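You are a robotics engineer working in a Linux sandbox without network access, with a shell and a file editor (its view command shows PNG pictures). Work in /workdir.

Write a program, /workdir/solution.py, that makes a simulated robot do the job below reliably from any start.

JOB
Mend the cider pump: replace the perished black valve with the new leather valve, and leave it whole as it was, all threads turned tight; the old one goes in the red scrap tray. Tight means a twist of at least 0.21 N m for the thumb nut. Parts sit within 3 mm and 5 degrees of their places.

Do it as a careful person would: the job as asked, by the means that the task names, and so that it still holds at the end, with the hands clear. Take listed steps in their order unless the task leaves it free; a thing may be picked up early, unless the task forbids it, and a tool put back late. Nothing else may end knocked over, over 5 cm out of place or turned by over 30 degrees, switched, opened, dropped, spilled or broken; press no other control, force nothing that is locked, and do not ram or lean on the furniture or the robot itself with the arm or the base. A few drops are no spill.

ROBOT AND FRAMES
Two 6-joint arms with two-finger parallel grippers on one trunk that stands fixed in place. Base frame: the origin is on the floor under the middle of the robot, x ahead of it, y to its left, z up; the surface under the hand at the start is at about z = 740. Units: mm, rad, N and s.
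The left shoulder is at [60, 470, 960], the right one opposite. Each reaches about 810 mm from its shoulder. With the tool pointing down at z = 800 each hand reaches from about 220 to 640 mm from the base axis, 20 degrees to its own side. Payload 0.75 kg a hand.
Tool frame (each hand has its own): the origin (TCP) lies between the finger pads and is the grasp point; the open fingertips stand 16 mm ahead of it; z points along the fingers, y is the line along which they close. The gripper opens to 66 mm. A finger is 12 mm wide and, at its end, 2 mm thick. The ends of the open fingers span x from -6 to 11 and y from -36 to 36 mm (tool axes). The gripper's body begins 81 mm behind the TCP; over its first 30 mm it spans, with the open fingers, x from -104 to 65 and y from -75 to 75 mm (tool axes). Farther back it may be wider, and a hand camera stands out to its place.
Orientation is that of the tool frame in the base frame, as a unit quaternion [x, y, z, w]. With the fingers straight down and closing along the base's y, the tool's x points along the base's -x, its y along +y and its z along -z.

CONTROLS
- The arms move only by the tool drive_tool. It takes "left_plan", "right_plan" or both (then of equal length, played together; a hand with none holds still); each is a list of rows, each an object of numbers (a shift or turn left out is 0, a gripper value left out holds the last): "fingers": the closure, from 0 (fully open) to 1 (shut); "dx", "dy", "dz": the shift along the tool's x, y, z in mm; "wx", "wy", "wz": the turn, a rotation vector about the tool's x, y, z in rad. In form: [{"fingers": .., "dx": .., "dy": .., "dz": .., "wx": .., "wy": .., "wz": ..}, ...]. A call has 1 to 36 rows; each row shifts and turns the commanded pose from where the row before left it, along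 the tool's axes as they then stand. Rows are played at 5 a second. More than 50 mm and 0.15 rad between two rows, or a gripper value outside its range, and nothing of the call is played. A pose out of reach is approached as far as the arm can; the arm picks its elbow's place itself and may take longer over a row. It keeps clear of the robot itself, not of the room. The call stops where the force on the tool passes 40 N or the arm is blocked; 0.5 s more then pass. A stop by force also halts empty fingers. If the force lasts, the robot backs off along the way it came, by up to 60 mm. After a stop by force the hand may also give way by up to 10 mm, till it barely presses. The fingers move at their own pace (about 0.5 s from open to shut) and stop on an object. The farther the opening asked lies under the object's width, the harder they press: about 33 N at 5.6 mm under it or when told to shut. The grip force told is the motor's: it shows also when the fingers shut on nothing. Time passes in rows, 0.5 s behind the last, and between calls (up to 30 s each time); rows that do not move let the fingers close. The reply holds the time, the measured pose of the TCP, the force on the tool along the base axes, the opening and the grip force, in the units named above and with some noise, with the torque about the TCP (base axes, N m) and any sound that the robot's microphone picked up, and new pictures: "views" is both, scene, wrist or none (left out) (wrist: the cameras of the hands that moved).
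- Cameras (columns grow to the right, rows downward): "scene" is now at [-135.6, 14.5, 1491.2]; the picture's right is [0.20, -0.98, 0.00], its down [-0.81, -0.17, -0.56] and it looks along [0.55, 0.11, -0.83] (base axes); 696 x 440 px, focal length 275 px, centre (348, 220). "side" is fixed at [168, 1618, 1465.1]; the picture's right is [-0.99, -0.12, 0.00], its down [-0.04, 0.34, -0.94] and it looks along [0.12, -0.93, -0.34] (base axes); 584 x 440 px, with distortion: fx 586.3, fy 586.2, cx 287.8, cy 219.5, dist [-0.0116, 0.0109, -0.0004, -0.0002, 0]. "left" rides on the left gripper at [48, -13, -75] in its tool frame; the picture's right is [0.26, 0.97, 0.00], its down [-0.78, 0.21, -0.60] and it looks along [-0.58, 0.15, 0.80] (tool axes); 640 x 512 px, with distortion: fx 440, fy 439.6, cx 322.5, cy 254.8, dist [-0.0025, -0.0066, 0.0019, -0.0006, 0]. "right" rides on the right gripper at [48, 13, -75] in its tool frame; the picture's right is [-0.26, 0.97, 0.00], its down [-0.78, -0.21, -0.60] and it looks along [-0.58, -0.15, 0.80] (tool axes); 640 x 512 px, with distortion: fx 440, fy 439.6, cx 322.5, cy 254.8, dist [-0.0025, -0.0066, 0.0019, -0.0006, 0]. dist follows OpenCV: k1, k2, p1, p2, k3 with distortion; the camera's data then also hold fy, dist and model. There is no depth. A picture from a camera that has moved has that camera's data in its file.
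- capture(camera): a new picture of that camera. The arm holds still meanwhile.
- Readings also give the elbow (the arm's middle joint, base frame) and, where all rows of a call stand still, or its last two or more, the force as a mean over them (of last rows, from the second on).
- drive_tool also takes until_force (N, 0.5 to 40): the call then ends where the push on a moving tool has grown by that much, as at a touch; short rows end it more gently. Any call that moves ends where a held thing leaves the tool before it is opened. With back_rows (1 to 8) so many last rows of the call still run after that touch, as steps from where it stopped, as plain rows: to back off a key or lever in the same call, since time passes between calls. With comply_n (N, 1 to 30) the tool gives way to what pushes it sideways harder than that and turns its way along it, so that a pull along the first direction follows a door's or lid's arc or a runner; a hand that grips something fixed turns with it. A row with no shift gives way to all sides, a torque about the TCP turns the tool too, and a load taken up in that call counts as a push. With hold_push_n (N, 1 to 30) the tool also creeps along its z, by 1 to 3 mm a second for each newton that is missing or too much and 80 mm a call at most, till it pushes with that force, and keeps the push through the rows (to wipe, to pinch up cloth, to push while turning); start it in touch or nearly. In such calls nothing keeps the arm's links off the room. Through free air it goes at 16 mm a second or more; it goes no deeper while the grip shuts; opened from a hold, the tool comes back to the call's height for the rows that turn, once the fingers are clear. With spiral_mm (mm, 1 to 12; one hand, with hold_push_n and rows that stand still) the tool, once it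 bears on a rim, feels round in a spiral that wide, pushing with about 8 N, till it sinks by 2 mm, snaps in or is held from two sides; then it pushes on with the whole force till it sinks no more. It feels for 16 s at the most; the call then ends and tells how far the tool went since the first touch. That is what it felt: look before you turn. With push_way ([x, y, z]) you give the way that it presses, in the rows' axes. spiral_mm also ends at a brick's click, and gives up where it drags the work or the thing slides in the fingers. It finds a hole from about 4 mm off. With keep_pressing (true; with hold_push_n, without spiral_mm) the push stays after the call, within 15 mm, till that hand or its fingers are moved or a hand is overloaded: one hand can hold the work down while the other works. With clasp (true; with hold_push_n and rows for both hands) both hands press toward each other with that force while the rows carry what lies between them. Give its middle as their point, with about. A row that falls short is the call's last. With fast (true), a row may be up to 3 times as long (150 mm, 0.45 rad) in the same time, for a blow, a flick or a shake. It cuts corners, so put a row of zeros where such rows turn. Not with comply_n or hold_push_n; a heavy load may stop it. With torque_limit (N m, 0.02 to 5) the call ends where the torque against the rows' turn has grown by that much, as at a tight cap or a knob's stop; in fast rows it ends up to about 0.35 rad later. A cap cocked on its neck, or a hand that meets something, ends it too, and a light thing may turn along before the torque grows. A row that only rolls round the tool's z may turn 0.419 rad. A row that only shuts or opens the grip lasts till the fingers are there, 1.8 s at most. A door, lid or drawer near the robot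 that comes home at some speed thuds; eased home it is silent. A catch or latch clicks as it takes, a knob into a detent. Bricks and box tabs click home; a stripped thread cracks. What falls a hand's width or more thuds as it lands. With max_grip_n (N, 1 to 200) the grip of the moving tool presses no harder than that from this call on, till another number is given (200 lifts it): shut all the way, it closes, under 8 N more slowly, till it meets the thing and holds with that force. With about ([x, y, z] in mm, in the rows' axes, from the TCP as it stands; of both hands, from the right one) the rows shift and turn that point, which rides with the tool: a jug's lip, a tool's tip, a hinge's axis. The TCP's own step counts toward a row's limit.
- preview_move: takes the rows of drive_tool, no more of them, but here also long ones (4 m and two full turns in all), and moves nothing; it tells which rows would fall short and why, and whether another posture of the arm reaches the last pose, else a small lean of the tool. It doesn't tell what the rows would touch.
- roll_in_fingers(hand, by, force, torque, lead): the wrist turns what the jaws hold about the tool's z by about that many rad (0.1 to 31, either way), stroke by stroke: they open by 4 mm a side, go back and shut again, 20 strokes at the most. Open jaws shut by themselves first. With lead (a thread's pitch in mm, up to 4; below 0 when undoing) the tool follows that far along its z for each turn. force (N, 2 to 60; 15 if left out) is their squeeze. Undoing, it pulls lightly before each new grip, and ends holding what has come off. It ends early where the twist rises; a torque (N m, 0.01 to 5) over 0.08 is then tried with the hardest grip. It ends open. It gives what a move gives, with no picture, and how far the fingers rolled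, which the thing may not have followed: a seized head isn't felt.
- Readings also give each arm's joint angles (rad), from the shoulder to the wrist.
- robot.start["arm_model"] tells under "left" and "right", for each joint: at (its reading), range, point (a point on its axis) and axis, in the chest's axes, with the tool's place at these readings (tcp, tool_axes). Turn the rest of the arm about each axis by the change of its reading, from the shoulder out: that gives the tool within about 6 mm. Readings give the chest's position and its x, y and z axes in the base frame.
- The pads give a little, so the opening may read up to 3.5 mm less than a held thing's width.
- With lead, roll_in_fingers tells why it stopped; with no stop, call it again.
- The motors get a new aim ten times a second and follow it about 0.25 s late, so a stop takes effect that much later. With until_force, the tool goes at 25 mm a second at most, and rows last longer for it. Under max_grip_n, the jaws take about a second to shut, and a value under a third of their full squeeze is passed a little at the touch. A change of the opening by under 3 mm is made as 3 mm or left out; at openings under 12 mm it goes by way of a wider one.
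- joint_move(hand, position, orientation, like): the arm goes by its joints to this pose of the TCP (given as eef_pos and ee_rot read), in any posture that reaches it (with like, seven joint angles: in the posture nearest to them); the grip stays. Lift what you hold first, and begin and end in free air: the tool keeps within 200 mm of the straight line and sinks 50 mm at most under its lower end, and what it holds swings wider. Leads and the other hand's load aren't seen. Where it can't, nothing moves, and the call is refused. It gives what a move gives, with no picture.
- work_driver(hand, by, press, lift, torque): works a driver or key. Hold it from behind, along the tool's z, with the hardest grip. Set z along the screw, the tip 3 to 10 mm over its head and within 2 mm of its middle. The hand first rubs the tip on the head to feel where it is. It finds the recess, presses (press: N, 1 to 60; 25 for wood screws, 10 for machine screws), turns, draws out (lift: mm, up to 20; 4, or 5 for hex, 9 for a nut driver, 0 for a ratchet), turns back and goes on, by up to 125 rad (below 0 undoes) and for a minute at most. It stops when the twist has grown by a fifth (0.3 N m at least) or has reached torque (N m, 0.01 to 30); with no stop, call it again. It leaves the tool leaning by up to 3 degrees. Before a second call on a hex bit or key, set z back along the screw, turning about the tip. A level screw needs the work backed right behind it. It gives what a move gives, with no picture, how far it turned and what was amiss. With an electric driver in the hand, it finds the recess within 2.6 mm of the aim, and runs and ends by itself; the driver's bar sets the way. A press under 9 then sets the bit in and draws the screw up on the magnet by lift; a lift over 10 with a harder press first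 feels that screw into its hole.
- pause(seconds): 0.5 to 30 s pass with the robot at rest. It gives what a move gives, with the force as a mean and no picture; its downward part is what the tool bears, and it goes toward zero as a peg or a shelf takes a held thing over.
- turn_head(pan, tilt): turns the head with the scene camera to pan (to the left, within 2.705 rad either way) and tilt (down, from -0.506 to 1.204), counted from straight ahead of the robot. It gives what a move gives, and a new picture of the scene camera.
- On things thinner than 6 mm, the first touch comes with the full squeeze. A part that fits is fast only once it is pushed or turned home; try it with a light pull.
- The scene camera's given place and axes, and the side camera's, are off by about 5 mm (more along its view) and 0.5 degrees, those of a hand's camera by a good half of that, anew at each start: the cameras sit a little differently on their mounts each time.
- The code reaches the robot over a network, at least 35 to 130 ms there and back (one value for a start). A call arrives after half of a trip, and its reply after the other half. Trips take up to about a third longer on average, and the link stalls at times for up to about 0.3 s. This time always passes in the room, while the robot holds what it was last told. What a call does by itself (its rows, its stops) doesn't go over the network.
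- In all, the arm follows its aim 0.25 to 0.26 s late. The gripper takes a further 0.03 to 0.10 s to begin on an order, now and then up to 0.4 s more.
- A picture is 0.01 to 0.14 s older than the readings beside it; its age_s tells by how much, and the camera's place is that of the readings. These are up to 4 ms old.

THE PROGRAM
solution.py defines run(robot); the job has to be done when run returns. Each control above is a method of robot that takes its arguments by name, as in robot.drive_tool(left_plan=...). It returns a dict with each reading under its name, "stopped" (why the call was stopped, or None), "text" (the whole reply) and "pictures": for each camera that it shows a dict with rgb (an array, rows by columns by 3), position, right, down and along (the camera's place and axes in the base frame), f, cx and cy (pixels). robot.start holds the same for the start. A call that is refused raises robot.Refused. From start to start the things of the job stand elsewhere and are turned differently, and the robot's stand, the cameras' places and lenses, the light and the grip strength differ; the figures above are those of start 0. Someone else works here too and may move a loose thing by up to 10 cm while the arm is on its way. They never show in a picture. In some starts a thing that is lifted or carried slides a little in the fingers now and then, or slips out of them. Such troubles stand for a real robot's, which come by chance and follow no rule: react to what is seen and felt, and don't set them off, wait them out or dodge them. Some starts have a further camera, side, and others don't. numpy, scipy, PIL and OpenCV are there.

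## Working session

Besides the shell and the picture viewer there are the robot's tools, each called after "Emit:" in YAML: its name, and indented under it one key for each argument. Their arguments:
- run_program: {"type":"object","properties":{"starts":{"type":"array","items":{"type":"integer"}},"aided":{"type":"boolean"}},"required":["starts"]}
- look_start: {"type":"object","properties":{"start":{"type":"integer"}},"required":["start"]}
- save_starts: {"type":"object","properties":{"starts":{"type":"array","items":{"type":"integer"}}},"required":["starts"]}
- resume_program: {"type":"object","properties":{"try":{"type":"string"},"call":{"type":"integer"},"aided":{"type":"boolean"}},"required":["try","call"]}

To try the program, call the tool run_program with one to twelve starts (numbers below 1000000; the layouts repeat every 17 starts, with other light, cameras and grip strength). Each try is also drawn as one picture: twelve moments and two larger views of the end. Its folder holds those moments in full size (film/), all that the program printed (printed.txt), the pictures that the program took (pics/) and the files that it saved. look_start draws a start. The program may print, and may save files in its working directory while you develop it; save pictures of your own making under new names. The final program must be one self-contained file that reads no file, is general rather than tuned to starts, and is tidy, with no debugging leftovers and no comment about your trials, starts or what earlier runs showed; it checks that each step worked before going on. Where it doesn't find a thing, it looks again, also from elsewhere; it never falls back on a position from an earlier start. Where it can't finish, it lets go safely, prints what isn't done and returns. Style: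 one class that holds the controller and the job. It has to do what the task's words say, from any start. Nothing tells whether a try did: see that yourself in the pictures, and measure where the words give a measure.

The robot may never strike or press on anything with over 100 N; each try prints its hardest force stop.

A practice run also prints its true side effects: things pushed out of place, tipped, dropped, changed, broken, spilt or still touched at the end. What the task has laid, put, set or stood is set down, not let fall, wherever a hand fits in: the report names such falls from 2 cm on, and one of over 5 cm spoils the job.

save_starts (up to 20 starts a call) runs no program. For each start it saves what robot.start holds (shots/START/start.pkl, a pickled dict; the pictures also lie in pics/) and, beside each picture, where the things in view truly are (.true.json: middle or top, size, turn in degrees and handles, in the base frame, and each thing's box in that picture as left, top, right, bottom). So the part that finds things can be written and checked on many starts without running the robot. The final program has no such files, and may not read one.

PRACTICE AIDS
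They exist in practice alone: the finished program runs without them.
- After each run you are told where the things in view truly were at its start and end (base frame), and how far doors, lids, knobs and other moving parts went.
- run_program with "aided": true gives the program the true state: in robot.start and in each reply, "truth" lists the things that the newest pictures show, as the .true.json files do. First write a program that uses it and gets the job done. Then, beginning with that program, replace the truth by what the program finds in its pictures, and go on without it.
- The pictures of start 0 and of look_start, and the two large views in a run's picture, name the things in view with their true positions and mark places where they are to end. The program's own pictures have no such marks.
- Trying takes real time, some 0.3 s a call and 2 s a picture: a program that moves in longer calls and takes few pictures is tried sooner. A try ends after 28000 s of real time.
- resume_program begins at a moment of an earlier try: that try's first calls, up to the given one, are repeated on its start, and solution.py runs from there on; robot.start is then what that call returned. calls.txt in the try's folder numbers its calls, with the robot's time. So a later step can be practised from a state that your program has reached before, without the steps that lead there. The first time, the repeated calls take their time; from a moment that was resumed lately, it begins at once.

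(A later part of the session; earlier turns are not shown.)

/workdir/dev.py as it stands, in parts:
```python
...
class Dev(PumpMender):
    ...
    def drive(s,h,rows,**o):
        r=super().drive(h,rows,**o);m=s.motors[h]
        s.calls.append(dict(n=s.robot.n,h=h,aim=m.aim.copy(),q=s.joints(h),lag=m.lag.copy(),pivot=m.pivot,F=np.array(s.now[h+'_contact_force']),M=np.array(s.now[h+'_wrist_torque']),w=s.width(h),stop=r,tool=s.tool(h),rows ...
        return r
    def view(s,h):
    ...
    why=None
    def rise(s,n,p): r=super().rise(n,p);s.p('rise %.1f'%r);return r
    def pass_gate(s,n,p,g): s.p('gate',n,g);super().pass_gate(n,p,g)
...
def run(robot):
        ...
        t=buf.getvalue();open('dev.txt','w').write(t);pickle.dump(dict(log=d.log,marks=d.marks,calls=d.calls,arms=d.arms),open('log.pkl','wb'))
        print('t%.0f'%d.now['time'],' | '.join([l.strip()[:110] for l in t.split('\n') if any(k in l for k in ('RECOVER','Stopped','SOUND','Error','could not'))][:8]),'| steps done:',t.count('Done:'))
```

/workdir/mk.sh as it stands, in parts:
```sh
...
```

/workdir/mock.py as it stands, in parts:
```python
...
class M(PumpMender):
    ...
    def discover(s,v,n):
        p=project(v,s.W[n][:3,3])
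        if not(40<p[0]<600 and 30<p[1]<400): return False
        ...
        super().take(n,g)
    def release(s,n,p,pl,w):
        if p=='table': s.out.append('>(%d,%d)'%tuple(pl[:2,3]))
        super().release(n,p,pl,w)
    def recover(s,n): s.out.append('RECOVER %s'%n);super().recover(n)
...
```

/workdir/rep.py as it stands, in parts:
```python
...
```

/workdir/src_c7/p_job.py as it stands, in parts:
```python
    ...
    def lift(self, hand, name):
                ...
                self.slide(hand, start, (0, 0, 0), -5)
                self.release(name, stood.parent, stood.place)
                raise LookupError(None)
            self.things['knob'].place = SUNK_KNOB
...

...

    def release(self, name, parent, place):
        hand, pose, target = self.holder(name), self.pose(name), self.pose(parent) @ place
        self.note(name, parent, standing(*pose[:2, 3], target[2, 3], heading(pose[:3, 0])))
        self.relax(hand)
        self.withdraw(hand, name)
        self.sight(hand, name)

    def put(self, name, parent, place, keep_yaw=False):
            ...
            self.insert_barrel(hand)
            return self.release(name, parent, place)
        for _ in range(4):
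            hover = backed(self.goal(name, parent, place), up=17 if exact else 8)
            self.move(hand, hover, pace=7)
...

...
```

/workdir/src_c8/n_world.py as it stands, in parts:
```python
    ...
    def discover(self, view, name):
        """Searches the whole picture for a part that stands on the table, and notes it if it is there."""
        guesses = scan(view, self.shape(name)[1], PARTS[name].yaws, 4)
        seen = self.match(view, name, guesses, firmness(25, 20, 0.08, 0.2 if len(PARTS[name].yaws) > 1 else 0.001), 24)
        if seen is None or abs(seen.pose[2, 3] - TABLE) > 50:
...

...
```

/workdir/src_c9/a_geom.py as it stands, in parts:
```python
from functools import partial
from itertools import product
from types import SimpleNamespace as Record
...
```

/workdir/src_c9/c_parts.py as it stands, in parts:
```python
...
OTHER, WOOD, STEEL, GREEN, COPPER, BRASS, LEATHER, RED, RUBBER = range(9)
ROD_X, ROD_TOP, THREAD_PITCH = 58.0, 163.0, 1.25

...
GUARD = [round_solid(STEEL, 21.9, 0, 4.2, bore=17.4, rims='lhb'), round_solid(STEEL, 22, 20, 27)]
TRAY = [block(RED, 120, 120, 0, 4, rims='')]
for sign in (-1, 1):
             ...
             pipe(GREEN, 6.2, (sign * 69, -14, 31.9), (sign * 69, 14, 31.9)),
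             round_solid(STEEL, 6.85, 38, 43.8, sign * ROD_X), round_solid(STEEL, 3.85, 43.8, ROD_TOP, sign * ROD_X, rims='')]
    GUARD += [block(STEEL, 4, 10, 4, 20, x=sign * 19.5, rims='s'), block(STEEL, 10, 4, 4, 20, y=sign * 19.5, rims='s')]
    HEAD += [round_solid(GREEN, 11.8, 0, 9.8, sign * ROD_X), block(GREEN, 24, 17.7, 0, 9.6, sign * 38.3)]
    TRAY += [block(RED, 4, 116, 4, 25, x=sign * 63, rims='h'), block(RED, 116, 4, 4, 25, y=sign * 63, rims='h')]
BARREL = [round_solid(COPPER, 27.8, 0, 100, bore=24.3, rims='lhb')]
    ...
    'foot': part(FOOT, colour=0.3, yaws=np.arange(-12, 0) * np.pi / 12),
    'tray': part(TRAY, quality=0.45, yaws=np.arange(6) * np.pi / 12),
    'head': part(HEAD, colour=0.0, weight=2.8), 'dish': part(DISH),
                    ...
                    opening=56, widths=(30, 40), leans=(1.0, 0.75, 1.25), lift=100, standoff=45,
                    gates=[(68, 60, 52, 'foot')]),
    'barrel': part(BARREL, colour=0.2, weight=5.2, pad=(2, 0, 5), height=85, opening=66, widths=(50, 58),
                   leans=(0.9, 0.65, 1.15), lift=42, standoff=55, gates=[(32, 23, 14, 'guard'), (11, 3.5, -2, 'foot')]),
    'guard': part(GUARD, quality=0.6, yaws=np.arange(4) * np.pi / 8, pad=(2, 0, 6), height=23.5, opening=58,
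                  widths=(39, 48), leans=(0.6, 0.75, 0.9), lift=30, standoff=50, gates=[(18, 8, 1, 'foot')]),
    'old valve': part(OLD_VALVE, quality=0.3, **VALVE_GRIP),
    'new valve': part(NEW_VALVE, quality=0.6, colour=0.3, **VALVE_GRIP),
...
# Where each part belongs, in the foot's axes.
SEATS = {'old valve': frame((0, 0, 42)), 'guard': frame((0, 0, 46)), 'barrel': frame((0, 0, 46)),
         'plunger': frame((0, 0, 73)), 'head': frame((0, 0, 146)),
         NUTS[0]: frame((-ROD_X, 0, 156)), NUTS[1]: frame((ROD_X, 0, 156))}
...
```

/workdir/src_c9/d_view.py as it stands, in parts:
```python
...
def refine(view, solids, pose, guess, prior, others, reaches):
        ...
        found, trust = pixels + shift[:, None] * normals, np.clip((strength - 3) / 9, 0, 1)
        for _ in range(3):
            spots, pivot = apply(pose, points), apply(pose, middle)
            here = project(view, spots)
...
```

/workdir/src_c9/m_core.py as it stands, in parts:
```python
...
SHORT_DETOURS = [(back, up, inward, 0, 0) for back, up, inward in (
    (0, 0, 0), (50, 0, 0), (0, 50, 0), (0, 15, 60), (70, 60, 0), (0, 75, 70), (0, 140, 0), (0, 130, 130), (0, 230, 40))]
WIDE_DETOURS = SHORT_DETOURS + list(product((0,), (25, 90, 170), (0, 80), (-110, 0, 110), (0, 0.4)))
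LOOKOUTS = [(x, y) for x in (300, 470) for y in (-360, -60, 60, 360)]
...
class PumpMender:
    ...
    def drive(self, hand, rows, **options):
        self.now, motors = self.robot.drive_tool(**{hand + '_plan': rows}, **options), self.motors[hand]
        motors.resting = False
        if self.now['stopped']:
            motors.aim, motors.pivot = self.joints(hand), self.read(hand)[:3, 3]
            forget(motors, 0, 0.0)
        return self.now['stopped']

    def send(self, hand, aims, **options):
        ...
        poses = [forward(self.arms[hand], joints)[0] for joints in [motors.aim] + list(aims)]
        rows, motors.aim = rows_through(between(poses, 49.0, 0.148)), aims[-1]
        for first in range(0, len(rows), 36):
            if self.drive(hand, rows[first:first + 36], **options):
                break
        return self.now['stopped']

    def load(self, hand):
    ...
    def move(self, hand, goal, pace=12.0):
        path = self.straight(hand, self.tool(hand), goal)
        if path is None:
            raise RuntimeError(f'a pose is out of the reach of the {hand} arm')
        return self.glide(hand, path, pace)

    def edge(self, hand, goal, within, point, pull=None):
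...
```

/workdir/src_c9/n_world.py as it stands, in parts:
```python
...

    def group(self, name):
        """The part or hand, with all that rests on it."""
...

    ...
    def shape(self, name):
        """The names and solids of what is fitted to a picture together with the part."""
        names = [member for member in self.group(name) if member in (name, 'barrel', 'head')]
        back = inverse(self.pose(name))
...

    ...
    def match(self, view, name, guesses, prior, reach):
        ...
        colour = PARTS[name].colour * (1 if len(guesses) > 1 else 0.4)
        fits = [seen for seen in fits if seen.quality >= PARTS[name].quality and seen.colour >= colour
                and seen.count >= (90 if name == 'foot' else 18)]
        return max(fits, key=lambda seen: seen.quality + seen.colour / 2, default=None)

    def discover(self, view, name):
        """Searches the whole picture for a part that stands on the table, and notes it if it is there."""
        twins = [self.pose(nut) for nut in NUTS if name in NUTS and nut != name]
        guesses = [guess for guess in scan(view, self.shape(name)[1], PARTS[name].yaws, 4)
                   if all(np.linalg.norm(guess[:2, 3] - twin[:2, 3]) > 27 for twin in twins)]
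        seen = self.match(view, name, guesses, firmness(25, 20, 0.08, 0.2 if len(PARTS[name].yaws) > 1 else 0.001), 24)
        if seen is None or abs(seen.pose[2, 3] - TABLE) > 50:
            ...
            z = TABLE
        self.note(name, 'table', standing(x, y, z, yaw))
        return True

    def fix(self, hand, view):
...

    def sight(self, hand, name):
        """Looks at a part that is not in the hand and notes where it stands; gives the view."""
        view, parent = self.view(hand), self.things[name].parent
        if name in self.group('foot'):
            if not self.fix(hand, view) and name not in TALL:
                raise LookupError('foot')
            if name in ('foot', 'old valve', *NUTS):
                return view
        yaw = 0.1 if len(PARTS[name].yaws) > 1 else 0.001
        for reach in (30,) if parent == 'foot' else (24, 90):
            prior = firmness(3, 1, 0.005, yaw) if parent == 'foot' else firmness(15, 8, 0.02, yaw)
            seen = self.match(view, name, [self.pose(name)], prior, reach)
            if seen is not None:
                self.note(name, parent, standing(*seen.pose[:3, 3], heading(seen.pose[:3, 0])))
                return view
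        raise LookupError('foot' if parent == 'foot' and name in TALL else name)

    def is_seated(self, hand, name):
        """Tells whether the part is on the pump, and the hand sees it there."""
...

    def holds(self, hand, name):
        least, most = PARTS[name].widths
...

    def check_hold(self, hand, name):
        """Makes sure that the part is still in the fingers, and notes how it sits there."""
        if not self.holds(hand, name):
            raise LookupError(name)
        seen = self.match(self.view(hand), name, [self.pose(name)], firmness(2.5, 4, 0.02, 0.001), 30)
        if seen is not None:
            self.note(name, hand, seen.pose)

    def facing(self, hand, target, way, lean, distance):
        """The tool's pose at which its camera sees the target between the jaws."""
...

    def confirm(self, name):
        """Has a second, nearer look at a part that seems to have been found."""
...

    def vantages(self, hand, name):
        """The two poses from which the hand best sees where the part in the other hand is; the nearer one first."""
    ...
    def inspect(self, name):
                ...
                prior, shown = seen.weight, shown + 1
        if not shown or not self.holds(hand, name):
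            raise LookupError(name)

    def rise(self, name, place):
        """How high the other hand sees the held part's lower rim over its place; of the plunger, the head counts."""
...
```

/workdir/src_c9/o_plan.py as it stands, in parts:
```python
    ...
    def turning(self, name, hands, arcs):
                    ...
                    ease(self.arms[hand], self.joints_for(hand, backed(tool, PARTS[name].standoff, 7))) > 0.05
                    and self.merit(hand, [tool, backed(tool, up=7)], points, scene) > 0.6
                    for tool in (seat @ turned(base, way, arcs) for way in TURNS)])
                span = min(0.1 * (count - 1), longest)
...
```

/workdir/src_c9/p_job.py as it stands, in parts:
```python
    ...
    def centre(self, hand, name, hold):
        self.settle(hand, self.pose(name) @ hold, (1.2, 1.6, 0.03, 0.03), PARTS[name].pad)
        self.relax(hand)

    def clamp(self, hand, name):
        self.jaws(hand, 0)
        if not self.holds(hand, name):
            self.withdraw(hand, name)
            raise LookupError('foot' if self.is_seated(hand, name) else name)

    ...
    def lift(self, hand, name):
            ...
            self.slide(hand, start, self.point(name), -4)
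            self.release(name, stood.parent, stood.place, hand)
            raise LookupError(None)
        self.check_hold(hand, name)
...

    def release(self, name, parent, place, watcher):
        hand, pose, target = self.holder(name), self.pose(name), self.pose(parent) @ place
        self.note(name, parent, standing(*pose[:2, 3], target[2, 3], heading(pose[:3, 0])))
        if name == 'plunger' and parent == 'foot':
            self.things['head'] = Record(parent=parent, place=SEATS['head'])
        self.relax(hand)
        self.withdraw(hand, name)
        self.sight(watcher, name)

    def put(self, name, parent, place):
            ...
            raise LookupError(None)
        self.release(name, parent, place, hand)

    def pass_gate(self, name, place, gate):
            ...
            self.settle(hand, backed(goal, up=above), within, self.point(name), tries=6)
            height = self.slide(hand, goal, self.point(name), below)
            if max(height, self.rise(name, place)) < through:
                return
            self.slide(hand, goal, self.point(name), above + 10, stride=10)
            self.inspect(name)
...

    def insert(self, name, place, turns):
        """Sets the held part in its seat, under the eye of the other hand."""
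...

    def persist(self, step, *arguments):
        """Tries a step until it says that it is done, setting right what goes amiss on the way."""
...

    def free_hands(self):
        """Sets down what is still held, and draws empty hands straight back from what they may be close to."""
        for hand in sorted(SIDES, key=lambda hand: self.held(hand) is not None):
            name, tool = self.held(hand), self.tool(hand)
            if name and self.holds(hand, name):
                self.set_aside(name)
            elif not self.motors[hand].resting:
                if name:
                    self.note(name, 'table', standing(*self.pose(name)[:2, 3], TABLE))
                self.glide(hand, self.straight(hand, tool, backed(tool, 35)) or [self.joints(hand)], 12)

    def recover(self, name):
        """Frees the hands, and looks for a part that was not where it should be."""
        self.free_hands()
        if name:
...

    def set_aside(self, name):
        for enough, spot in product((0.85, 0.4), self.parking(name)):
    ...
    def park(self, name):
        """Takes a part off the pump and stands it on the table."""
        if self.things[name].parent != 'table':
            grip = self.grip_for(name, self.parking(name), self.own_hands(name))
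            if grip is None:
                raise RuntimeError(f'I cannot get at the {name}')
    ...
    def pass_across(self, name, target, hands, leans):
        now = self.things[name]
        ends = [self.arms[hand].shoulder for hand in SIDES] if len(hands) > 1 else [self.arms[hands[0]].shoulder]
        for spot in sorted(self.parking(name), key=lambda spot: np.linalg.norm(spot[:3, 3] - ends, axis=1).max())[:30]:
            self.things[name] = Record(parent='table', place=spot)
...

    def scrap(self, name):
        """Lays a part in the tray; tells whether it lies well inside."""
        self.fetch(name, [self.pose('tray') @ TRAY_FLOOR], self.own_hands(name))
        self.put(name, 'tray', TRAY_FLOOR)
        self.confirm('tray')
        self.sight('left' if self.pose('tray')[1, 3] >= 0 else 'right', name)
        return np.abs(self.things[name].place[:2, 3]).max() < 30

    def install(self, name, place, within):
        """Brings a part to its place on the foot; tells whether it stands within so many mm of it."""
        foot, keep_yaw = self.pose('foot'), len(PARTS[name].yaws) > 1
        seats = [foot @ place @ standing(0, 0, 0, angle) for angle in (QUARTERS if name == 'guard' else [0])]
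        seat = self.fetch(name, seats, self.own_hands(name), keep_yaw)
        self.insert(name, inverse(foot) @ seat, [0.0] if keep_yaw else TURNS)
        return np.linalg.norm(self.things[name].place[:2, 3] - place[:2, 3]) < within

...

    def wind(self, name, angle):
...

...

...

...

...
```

```bash
cd /workdir; cat > e11.py <<'E'
from rep import rep
# ---- core
rep('m','''        self.now, motors = self.robot.drive_tool(**{hand + '_plan': rows}, **options), self.motors[hand]
        motors.resting = False
        if self.now['stopped']:
            motors.aim, motors.pivot = self.joints(hand), self.read(hand)[:3, 3]
            forget(motors, 0, 0.0)
        return self.now['stopped']
''','''        """Plays rows that lead to the motors' aim; tells why, if they were stopped short of it."""
        motors = self.motors[hand]
        motors.resting = False
        for first in range(0, len(rows), 36):
            self.now = self.robot.drive_tool(**{hand + '_plan': rows[first:first + 36]}, **options)
            if self.now['stopped']:
                break
        if np.abs(motors.aim - self.joints(hand)).max() > 0.25:
            self.now['stopped'] = 'the arm did not follow'
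        if self.now['stopped']:
            motors.aim, motors.pivot = self.joints(hand), self.read(hand)[:3, 3]
            forget(motors, 0, 0.0)
        self.notice_slips()
        return self.now['stopped']
''')
rep('m','''        rows, motors.aim = rows_through(between(poses, 49.0, 0.148)), aims[-1]
        for first in range(0, len(rows), 36):
            if self.drive(hand, rows[first:first + 36], **options):
                break
        return self.now['stopped']
''','''        motors.aim = aims[-1]
        return self.drive(hand, rows_through(between(poses, 49.0, 0.148)), **options)
''')
rep('m','''        path = self.straight(hand, self.tool(hand), goal)
        if path is None:
            raise RuntimeError(f'a pose is out of the reach of the {hand} arm')
        return self.glide(hand, path, pace)
''','''        """Goes straight to the goal, or as far toward it as the arm reaches."""
        path = [self.joints_for(hand, pose) for pose in between([self.tool(hand), goal], 18.0, 0.1)[1:]]
        return self.glide(hand, list(takewhile(lambda joints: joints is not None, path)) or [self.joints(hand)], pace)
''')
rep('a','from itertools import product','from itertools import product, takewhile')
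rep('m','''    (0, 0, 0), (50, 0, 0), (0, 50, 0), (0, 15, 60), (70, 60, 0), (0, 75, 70), (0, 140, 0), (0, 130, 130), (0, 230, 40))]''',
'''    (0, 0, 0), (50, 0, 0), (0, 50, 0), (0, 15, 60), (70, 60, 0), (0, 75, 70), (0, 140, 0), (0, 130, 130),
    (0, 230, 40))]''')
# ---- parts
rep('c','ROD_X, ROD_TOP, THREAD_PITCH = 58.0, 163.0, 1.25','ROD_X, ROD_TOP, THREAD_TOP, THREAD_PITCH = 58.0, 163.0, 162.35, 1.25')
rep('c',"TRAY = [block(RED, 120, 120, 0, 4, rims='')]","TRAY = [block(RED, 126.6, 126.6, 0, 4, rims='')]")
rep('c','''             round_solid(STEEL, 6.85, 38, 43.8, sign * ROD_X), round_solid(STEEL, 3.85, 43.8, ROD_TOP, sign * ROD_X, rims='')]''',
'''             round_solid(STEEL, 6.85, 38, 43.8, sign * ROD_X),
             round_solid(STEEL, 3.85, 43.8, ROD_TOP, sign * ROD_X, rims='')]''')
rep('c','''    TRAY += [block(RED, 4, 116, 4, 25, x=sign * 63, rims='h'), block(RED, 116, 4, 4, 25, y=sign * 63, rims='h')]''',
'''    TRAY += [block(RED, 0.6, 110, 0, 25, x=sign * 64.3, rims='lh'),
             block(RED, 110, 0.6, 0, 25, y=sign * 64.3, rims='lh')]''')
rep('c',"'tray': part(TRAY, quality=0.45,","'tray': part(TRAY, quality=0.55,")
rep('c',"gates=[(68, 60, 52, 'foot')]),","gates=[(68, 7, -2, 'foot')]),")
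rep('c','''    'barrel': part(BARREL, colour=0.2, weight=5.2, pad=(2, 0, 5), height=85, opening=66, widths=(50, 58),
                   leans=(0.9, 0.65, 1.15), lift=42, standoff=55, gates=[(32, 23, 14, 'guard'), (11, 3.5, -2, 'foot')]),''',
'''    'barrel': part(BARREL, quality=0.62, colour=0.55, weight=5.2, pad=(2, 0, 5), height=85, opening=66,
                   widths=(50, 58), leans=(0.9, 0.65, 1.15), lift=42, standoff=55,
                   gates=[(32, 23, 14, 'guard'), (11, 3.5, -2, 'foot')]),''')
rep('c',"part(OLD_VALVE, quality=0.3,","part(OLD_VALVE, quality=0.55,")
rep('c','''SEATS = {'old valve': frame((0, 0, 42)), 'guard': frame((0, 0, 46)), 'barrel': frame((0, 0, 46)),
         'plunger': frame((0, 0, 73)), 'head': frame((0, 0, 146)),''','''SEATS = {'old valve': frame((0, 0, 42)), 'new valve': frame((0, 0, 42)), 'guard': frame((0, 0, 46)),
         'barrel': frame((0, 0, 46)), 'plunger': frame((0, 0, 73)), 'head': frame((0, 0, 146)),''')
# ---- world
rep('n','''    def group(self, name):''','''    def stand(self, name, parent, pose):
        """Notes that a part stands upright at the pose; the head rests on the barrel, or else on the piston."""
        self.note(name, parent, standing(*pose[:3, 3], heading(pose[:3, 0])))
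        if name == 'plunger' and parent == 'foot':
            self.things['head'] = Record(parent=parent, place=SEATS['head'])
        elif name == 'plunger':
            self.things['head'] = Record(parent=name, place=HEAD_ON_PISTON)

    def over_seat(self, name, pose):
        return name in SEATS and np.linalg.norm(pose[:2, 3] - (self.pose('foot') @ SEATS[name])[:2, 3]) < 20

    def notice_slips(self):
        """Where fingers have shut on nothing, notes where their part should have landed and has it looked for."""
        for hand in SIDES:
            name = self.held(hand)
            if name and self.width(hand) < 5:
                pose, seat = self.pose(name), THREAD_TOP if name in NUTS else SEATS[name][2, 3]
                parent, pose[2, 3] = ('foot', TABLE + seat) if self.over_seat(name, pose) else ('table', TABLE)
                self.stand(name, parent, pose)
                raise LookupError(name)

    def group(self, name):''')
rep('n',"if member in (name, 'barrel', 'head')]","if member in (name, 'barrel', 'head', *NUTS)]")
rep('n','''        fits = [seen for seen in fits if seen.quality >= PARTS[name].quality and seen.colour >= colour
                and seen.count >= (90 if name == 'foot' else 18)]
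''','''        twins = [self.pose(nut)[:3, 3] for nut in NUTS if name in NUTS and nut != name]
        fits = [seen for seen in fits if seen.quality >= PARTS[name].quality and seen.colour >= colour
                and seen.count >= (90 if name == 'foot' else 18)
                and all(np.linalg.norm(seen.pose[:3, 3] - twin) > 24 for twin in twins)]
''')
rep('n','''        twins = [self.pose(nut) for nut in NUTS if name in NUTS and nut != name]
        guesses = [guess for guess in scan(view, self.shape(name)[1], PARTS[name].yaws, 4)
                   if all(np.linalg.norm(guess[:2, 3] - twin[:2, 3]) > 27 for twin in twins)]
''','''        guesses = scan(view, self.shape(name)[1], PARTS[name].yaws, 4)
''')
rep('n','''        self.note(name, 'table', standing(x, y, z, yaw))
        return True
''','''        self.stand(name, 'foot' if self.over_seat(name, seen.pose) else 'table', standing(x, y, z, yaw))
        return True
''')
s=open('src/n_world.py').read()
a=s.index('    def sight(self');b=s.index('    def holds(self')
s=s[:a]+'''    def sight(self, hand, name):
        """Looks at a part that is not in the hand and notes where it stands; gives the view."""
        view, parent = self.view(hand), self.things[name].parent
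        if name in self.group('foot') and not self.fix(hand, view) and name not in TALL:
            raise LookupError('foot')
        if name == 'foot':
            return view
        yaw = 0.1 if len(PARTS[name].yaws) > 1 else 0.001
        close = firmness(3, 1, 0.005, yaw) if parent == 'foot' else firmness(15, 8, 0.02, yaw)
        for prior, reach in ((close, 27), (firmness(15, 12, 0.04, yaw), 90)):
            seen = self.match(view, name, [self.pose(name)], prior, reach)
            if seen is not None:
                if name not in NUTS or parent != 'foot':
                    self.stand(name, parent, seen.pose)
                return view
        raise LookupError(name)

'''+s[b:]
a=s.index('    def check_hold(self');b=s.index('    def facing(self')
s=s[:a]+'''    def check_hold(self, hand, name):
        """Notes how the part sits in the fingers."""
        seen = self.match(self.view(hand), name, [self.pose(name)], firmness(2.5, 4, 0.02, 0.001), 30)
        if seen is not None:
            self.note(name, hand, seen.pose)

'''+s[b:]
a=s.index('    def confirm(self');b=s.index('    def vantages(self')
s=s[:a]+'''    def close_in(self, name):
        """Brings the camera of the hand on the part's side over it; gives that hand."""
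        middle = self.pose(name)[:3, 3] + UP * PARTS[name].top / 2
        hand = 'left' if middle[1] >= 0 else 'right'
        self.gaze(hand, middle, 330 if name in ('foot', *TALL) else 280)
        return hand

    def confirm(self, name):
        """Tells whether a near look shows the part about where it is thought to be."""
        try:
            self.sight(self.close_in(name), name)
        except LookupError:
            return False
        return True

    def locate(self, name):
        """Makes sure where a part is, and first where the pump is, if the part should be on it."""
        for member in dict.fromkeys(['foot'] * (name in self.group('foot')) + [name]):
            if not self.confirm(member):
                self.seek(member)

    def watch_out(self, name):
        """Looks where the tall parts on the table stand by now, before a hand reaches past them for the part."""
        for other in sorted(TALL, key=lambda other: other == name):
            if self.things[other].parent == 'table':
                self.locate(other)

'''+s[b:]
a=s.index('    def rise(self')
s=s[:a]+'''    def rise(self, hand, name):
        """How high the hand sees the part's lower rim over its seat; of the plunger, the head counts."""
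        member = 'head' if name == 'plunger' else name
        view = self.sight(hand, 'foot')
        seat = self.pose('foot') @ SEATS[member]
        guesses = [seat, backed(seat, up=12)] if member == 'head' else [self.pose(name)]
        seen = self.match(view, member, guesses, firmness(1.2, 6, 0.03, 0.03), 24)
        if seen is None and member == 'head':
            return np.inf
        offset = inverse(seat) @ (self.pose(name) if seen is None else seen.pose)
        return offset[2, 3] + PARTS[member].radius * np.linalg.norm(offset[2, :2])

    def is_home(self, hand, name):
        """Looks whether a part that has been let go sits in its seat."""
        if name == 'plunger':
            return self.rise(hand, name) < 7
        self.sight(hand, name)
        return np.linalg.norm(self.things[name].place[:3, 3] - SEATS[name][:3, 3]) < 3.6

    def is_scrapped(self, name):
        """Looks where the tray is, and whether the part lies well inside it."""
        self.seek('tray')
        self.locate(name)
        return np.abs((inverse(self.pose('tray')) @ self.pose(name))[:2, 3]).max() < 40
'''
open('src/n_world.py','w').write(s)
rep('n',"        if not shown or not self.holds(hand, name):\n            raise LookupError(name)","        if not shown:\n            raise LookupError(name)")
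rep('o',"points, scene) > 0.6\n","points, scene) > 0.8\n")
# ---- job
rep('p','''        self.settle(hand, self.pose(name) @ hold, (1.2, 1.6, 0.03, 0.03), PARTS[name].pad)
        self.relax(hand)
''','''        self.settle(hand, self.pose(name) @ hold, (1.2, 1.6, 0.03, 0.03), PARTS[name].pad)
        self.relax(hand)
        if np.linalg.norm(gap(self.tool(hand), self.pose(name) @ hold, PARTS[name].pad)[:3]) > 6:
            raise LookupError(name)
''')
rep('p',"raise LookupError('foot' if self.is_seated(hand, name) else name)","raise LookupError(name)")
rep('p',"self.release(name, stood.parent, stood.place, hand)\n            raise LookupError(None)","self.release(name, stood.parent, stood.place)\n            raise LookupError(name)")
rep('p','''    def release(self, name, parent, place, watcher):
        hand, pose, target = self.holder(name), self.pose(name), self.pose(parent) @ place
        self.note(name, parent, standing(*pose[:2, 3], target[2, 3], heading(pose[:3, 0])))
        if name == 'plunger' and parent == 'foot':
            self.things['head'] = Record(parent=parent, place=SEATS['head'])
        self.relax(hand)
        self.withdraw(hand, name)
        self.sight(watcher, name)
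''','''    def release(self, name, parent, place):
        hand, pose = self.holder(name), self.pose(name)
        pose[2, 3] = (self.pose(parent) @ place)[2, 3]
        self.stand(name, parent, pose)
        self.relax(hand)
        self.withdraw(hand, name)
''')
rep('p',"        self.release(name, parent, place, hand)\n","        self.release(name, parent, place)\n        self.sight(hand, name)\n")
rep('p','''            height = self.slide(hand, goal, self.point(name), below)
            if max(height, self.rise(name, place)) < through:
                return
''','''            height = self.slide(hand, goal, self.point(name), max(below, above - 18))
            if name == 'plunger' and height < above - 8:
                height = self.slide(hand, goal, self.point(name), below, stride=12)
            if height < through and self.rise(PARTNER[hand], name) < through:
                return
''')
s=open('src/p_job.py').read()
a=s.index('    def insert(self');b=s.index('    def persist(self')
s=s[:a]+s[b:]
a=s.index('    def free_hands(self');b=s.index('    def set_aside(self')
s=s[:a]+'''    def free_hands(self):
        """Draws empty hands straight back from what they may be close to, and sets down what is still held."""
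        for hand in sorted(SIDES, key=lambda hand: self.held(hand) is not None):
            if self.held(hand):
                self.set_aside(self.held(hand))
            elif not self.motors[hand].resting:
                self.move(hand, backed(self.tool(hand), 35))

    def recover(self, name):
        self.free_hands()
        if name:
            self.locate(name)

'''+s[b:]
a=s.index('    def scrap(self');b=s.index('    # ------------------------------------------------------------ the nuts')
s=s[:a]+'''    def scrap(self, name):
        """Lays a part in the tray, unless it is seen to lie there."""
        if self.is_scrapped(name):
            return True
        self.fetch(name, [self.pose('tray') @ TRAY_FLOOR], self.own_hands(name))
        self.put(name, 'tray', TRAY_FLOOR)
        return False

    def install(self, name):
        """Sets a part in its seat under the eye of the other hand; tells whether it is then seen to sit there."""
        if self.things[name].parent == 'foot' and self.is_home(self.close_in(name), name):
            return True
        foot, keep_yaw = self.pose('foot'), len(PARTS[name].yaws) > 1
        seats = [foot @ SEATS[name] @ standing(0, 0, 0, angle) for angle in (QUARTERS if name == 'guard' else [0])]
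        seat = self.fetch(name, seats, self.own_hands(name), keep_yaw)
        hand, place = self.holder(name), self.bring(name, 'foot', inverse(foot) @ seat, [0.0] if keep_yaw else TURNS)
        for gate in PARTS[name].gates:
            self.pass_gate(name, place, gate)
        self.release(name, 'foot', place)
        return self.is_home(PARTNER[hand], name)

'''+s[b:]
a=s.index('    def tighten(self');b=s.index('    def wring(self')
s=s[:a]+'''    def run_down(self, name):
        """Turns a nut down to just over the head, so that the head stays level when the other nut is tightened."""
        self.start_thread(name)
        strokes, height = self.strokes_for(name), SEATS[name][2, 3] + 0.7
        for angle in self.spin(name, strokes, -1, 10 - self.turns_to(name, height)):
            stopped = self.twist(name, strokes, angle, torque_limit=0.15)
            if self.turns_to(name, height) > (-7 if stopped else -0.5):
                self.withdraw(strokes.hand, name)
                return True
        return False

    def tighten(self, name):
        """Turns a nut down to the head, and then on in small steps till the wrist feels it tight."""
        self.start_thread(name)
        strokes, seat = self.strokes_for(name), SEATS[name][2, 3]
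        for angle in self.spin(name, strokes, -1, 25 - self.turns_to(name, seat)):
            if self.twist(name, strokes, angle, torque_limit=0.15) and self.turns_to(name, seat) > -10:
                self.recentre(strokes.hand, name, turned(strokes.hold, strokes.span / 2, strokes.arcs))
                tight = self.wring(name, strokes) >= TIGHT + 0.2 * strokes.lean
                self.jaws(strokes.hand, PARTS[name].opening)
                if tight:
                    self.withdraw(strokes.hand, name)
                    return True
        return False

'''+s[b:]
open('src/p_job.py','w').write(s)
rep('p','''        if self.things[name].parent != 'table':
            grip =''','''        if self.things[name].parent != 'table':
            self.watch_out(name)
            grip =''')
rep('p','''        for _ in range(3):
            grip = self.grip_for(name, targets, hands, keep_yaw, leans)''','''        self.watch_out(name)
        for _ in range(3):
            grip = self.grip_for(name, targets, hands, keep_yaw, leans)''')
rep('p','''        now = self.things[name]
        ends = [self.arms[hand].shoulder for hand in SIDES] if len(hands) > 1 else [self.arms[hands[0]].shoulder]
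''','''        now, ends = self.things[name], [self.arms[hand].shoulder for hand in SIDES]
''')
rep('p','''        hand = strokes.hand
        if strokes.arcs:
            stopped = self.swivel(hand, (inverse(self.tool(hand)) @ self.pose(name))[:3, 3], angle, **options)''','''        hand, before = strokes.hand, inverse(self.tool(strokes.hand))
        if strokes.arcs:
            stopped = self.swivel(hand, (before @ self.pose(name))[:3, 3], angle, **options)''')
rep('p',"            raise LookupError('foot')\n        self.wind(name, angle)\n","            raise LookupError(name)\n        self.wind(name, turn_of(self.tool(hand) @ before)[2])\n")
rep('p','''                self.roll(hand, -angle, [{'fingers': 1 - (PARTS[name].opening - 2) / FULL_WIDTH}], [{}, {'fingers': 1.0}])''',
'''                apart = 1 - (PARTS[name].opening - 2) / FULL_WIDTH
                self.roll(hand, -angle, [{'fingers': apart}], [{}, {'fingers': 1.0}])''')
rep('p','''        direct = [arcs for arcs in plans if self.grip_for(name, [self.pose('foot') @ tip], [arcs.hand], leans=[arcs.lean])]''',
'''        direct = [arcs for arcs in plans
                  if self.grip_for(name, [self.pose('foot') @ tip], [arcs.hand], leans=[arcs.lean])]''')
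rep('p','''                self.things[name] = Record(parent='foot', place=tip)
''','''                self.things[name] = Record(parent='foot', place=backed(tip, up=THREAD_TOP - ROD_TOP))
                self.wind(name, -arcs.span)
''')
rep('p',"            self.things[name] = Record(parent='foot', place=place.copy())\n","            self.things.setdefault(name, Record(parent='foot', place=place.copy()))\n")
rep('p','''self.install, 'new valve', SEATS['old valve'], 3.3),''',"self.install, 'new valve'),")
rep('p',", SEATS['guard'], 3.3)",")");rep('p',", SEATS['barrel'], 3.3)",")");rep('p',", SEATS['plunger'], 5)",")")
rep('p','''                + [(f'tighten the {nut}', self.tighten, nut) for nut in NUTS])''','''                + [('run the first nut down', self.run_down, NUTS[0])]
                + [(f'tighten the {nut}', self.tighten, nut) for nut in NUTS[::-1]]
                + [('check that the second nut is still tight', self.tighten, NUTS[1]),
                   ('check that the old valve lies in the tray', self.scrap, 'old valve')])''')
# ---- dev, mock
rep('dev.py',"def rise(s,n,p): r=super().rise(n,p)","def rise(s,h,n): r=super().rise(h,n)")
rep('dev.py',"        r=super().drive(h,rows,**o);m=s.motors[h]\n","        r=super().drive(h,rows,**o);m=s.motors[h]\n        if r=='the arm did not follow': s.p('NOFOLLOW',s.now['text'][:900])\n")
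rep('dev.py',"('RECOVER','Stopped',","('RECOVER','NOFOLLOW','Stopped',")
rep('mock.py',"""    def release(s,n,p,pl,w):
        if p=='table': s.out.append('>(%d,%d)'%tuple(pl[:2,3]))
        super().release(n,p,pl,w)""","""    def release(s,n,p,pl):
        if p=='table': s.out.append('>(%d,%d)'%tuple(pl[:2,3]))
        super().release(n,p,pl)
    def close_in(s,n):
        t=s.robot.t;r=super().close_in(n)
        if abs(project(s.view(r),s.pose(n)[:3,3])-(320,256)).max()>170: s.out.append('NOGAZE '+n)
        return r""")
rep('mock.py',"p=project(v,s.W[n][:3,3])","s.W.setdefault(n,s.pose(n));p=project(v,s.W[n][:3,3])")
E
python3 e11.py && sh mk.sh dev && grep -n "def scan" -A32 src/d_view.py; awk 'length>120{print FILENAME": "FNR}' src/*.py
```

```text
229:def scan(view, solids, yaws, count):
230-    """The poses on the table at which a standing part best explains the picture, best first."""
231-    clues(view)
232-    whole = Record(**{**vars(view), 'free': np.ones((1, 1), bool)})
233-    size = np.ptp(skin(solids, 40)[:, 0])
234-    pitch, found = 50 + size / 2, []
235-    for x in np.arange(BENCH[0][0] + pitch / 2, BENCH[0][1] + pitch / 2, pitch):
236-        for y in np.arange(BENCH[1][0] + pitch / 2, BENCH[1][1] + pitch / 2, pitch):
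237-            depth = apply(inverse(view.pose), (x, y, TABLE))[2]
238-            beside = np.abs(project(view, (x, y, TABLE)) - view.centre) - view.centre
239-            if not 60 < depth < 750 or beside.max() * depth / view.focal[0] > pitch / 2:
240-                continue
241-            steps = np.linspace(-pitch / 2, pitch / 2, min(41, int(pitch / max(size / 30, depth / 180)) + 2))
242-            shifts = np.stack(np.meshgrid(steps, steps, [0.0]), -1).reshape(-1, 1, 3)
243-            for yaw in yaws:
244-                points, layers, shares = probes(whole, solids, standing(x, y, TABLE, yaw), ())
245-                score = agreement(view, project(view, points + shifts), layers, shares)
246-                found.append((score.max(), frame(shifts[score.argmax(), 0]) @ standing(x, y, TABLE, yaw)))
247-    return [pose for _, pose in sorted(found, key=lambda item: -item[0])[:count]]
248-
249-
250-def likely_shifts(view, solids, pose, others, reach, count):
251-    """The shifts in the picture, up to reach pixels, at which the part meets most clues."""
252-    points, layers, shares = probes(view, solids, pose, others)
253-    if len(points) < 10:
254-        return []
255-    pixels, steps = project(view, points), np.arange(-(reach // 3), reach // 3 + 1) * 3.0
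256-    shifts = np.stack(np.meshgrid(steps, steps), -1)
257-    score = agreement(view, pixels + shifts[:, :, None], layers, shares)
258-    peaks = np.argwhere(score >= cv2.dilate(score, np.ones((5, 5), np.uint8)))
259-    return [shifts[row, column] for row, column in peaks[np.argsort(-score[tuple(peaks.T)])[:count]]]
260-
261-
```

```bash
cd /workdir; python3 - <<'E'
from rep import rep
rep('n',"[:2, 3]) < 20","[:2, 3]) < 15")
rep('n',"""        self.seek('tray')
        self.locate(name)
""","""        self.seek('tray')
        if self.things[name].parent != 'foot':
            self.locate(name)
""")
E
export OMP_NUM_THREADS=1; (python3 mock.py 0 8 > m0.txt 2>&1 &) ; python3 mock.py 5 1 > m1.txt 2>&1; sleep 20; cut -c1-900 m0.txt m1.txt
```

```text
0 [391.  52.] -109 OK sim 1133 cpu 96 views 147 roll 1.2/0.00 >(445,240) >(445,-320) plu:l1.0 m1.0 >(285,280) bar:l0.9 m1.0 >(285,440) gua:l0.8 m1.0 >(285,160) old:r0.8 m1.0 new:l0.6 m1.0 eye2.2/0.2+0.7/0.4 gua:l0.8 m1.0 eye1.5/0.0+2.2/0.2 bar:l0.9 m1.0 eye2.0/0.2+0.2/0.4 plu:l1.0 m1.0 eye1.3/0.4+2.2/0.4 sec:r0.0 m1.0 fir:l0.0 m1.0
8 [413.  61.] -77 OK sim 1444 cpu 91 views 205 roll 1.1/0.00 >(381,240) >(445,-160) plu:l1.0 m1.0 >(285,440) bar:l0.9 m1.0 >(285,280) gua:r0.8 m1.0 >(349,-200) old:r0.6 m1.0 new:l0.6 m1.0 eye1.1/0.4+2.2/0.4 gua:r0.8 m1.0 eye-1.5/0.5+-2.4/0.0 bar:l0.9 m1.0 eye2.0/0.4+0.4/0.4 plu:l1.0 m1.0 eye2.0/0.4+0.7/0.4 sec:r0.2 m1.0 fir:l0.0 m1.0
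5 [375.  69.] -59 OK sim 1163 cpu 106 views 147 roll 1.1/0.00 >(445,200) slide!23/20 >(349,240) plu:l1.0 m1.0 >(285,280) bar:l0.9 m1.0 >(285,440) gua:r0.8 m1.0 >(285,-160) old:r0.6 m1.0 new:l0.6 m1.0 eye1.8/0.4+0.7/0.4 gua:r0.8 m0.9 eye-1.5/0.5+-2.4/0.0 bar:l0.9 m1.0 eye1.8/0.4+0.2/0.4 plu:l1.0 m1.0 eye1.3/0.4+2.2/0.4 sec:l0.0 m1.0 fir:l0.0 m1.0
1 [463.  55.] -62 OK sim 1526 cpu 85 views 224 roll 1.2/0.00 >(413,200) >(381,-200) plu:l1.0 m1.0 >(285,440) bar:l0.9 m0.9 >(285,240) gua:l0.8 m1.0 >(349,200) old:r0.6 m1.0 new:l0.6 m1.0 eye1.1/0.4+2.0/0.4 gua:l0.8 m1.0 eye1.3/0.4+1.3/0.4 bar:l0.9 m0.9 eye2.0/0.4+0.4/0.4 plu:l1.0 m1.0 eye1.1/0.4+2.0/0.4 sec:r0.4 m1.0 fir:l0.0 m1.0
```

```bash
cd /workdir; sh mk.sh dev; rm -rf src_c11; cp -r src src_c11
```

```text
(no output)
```

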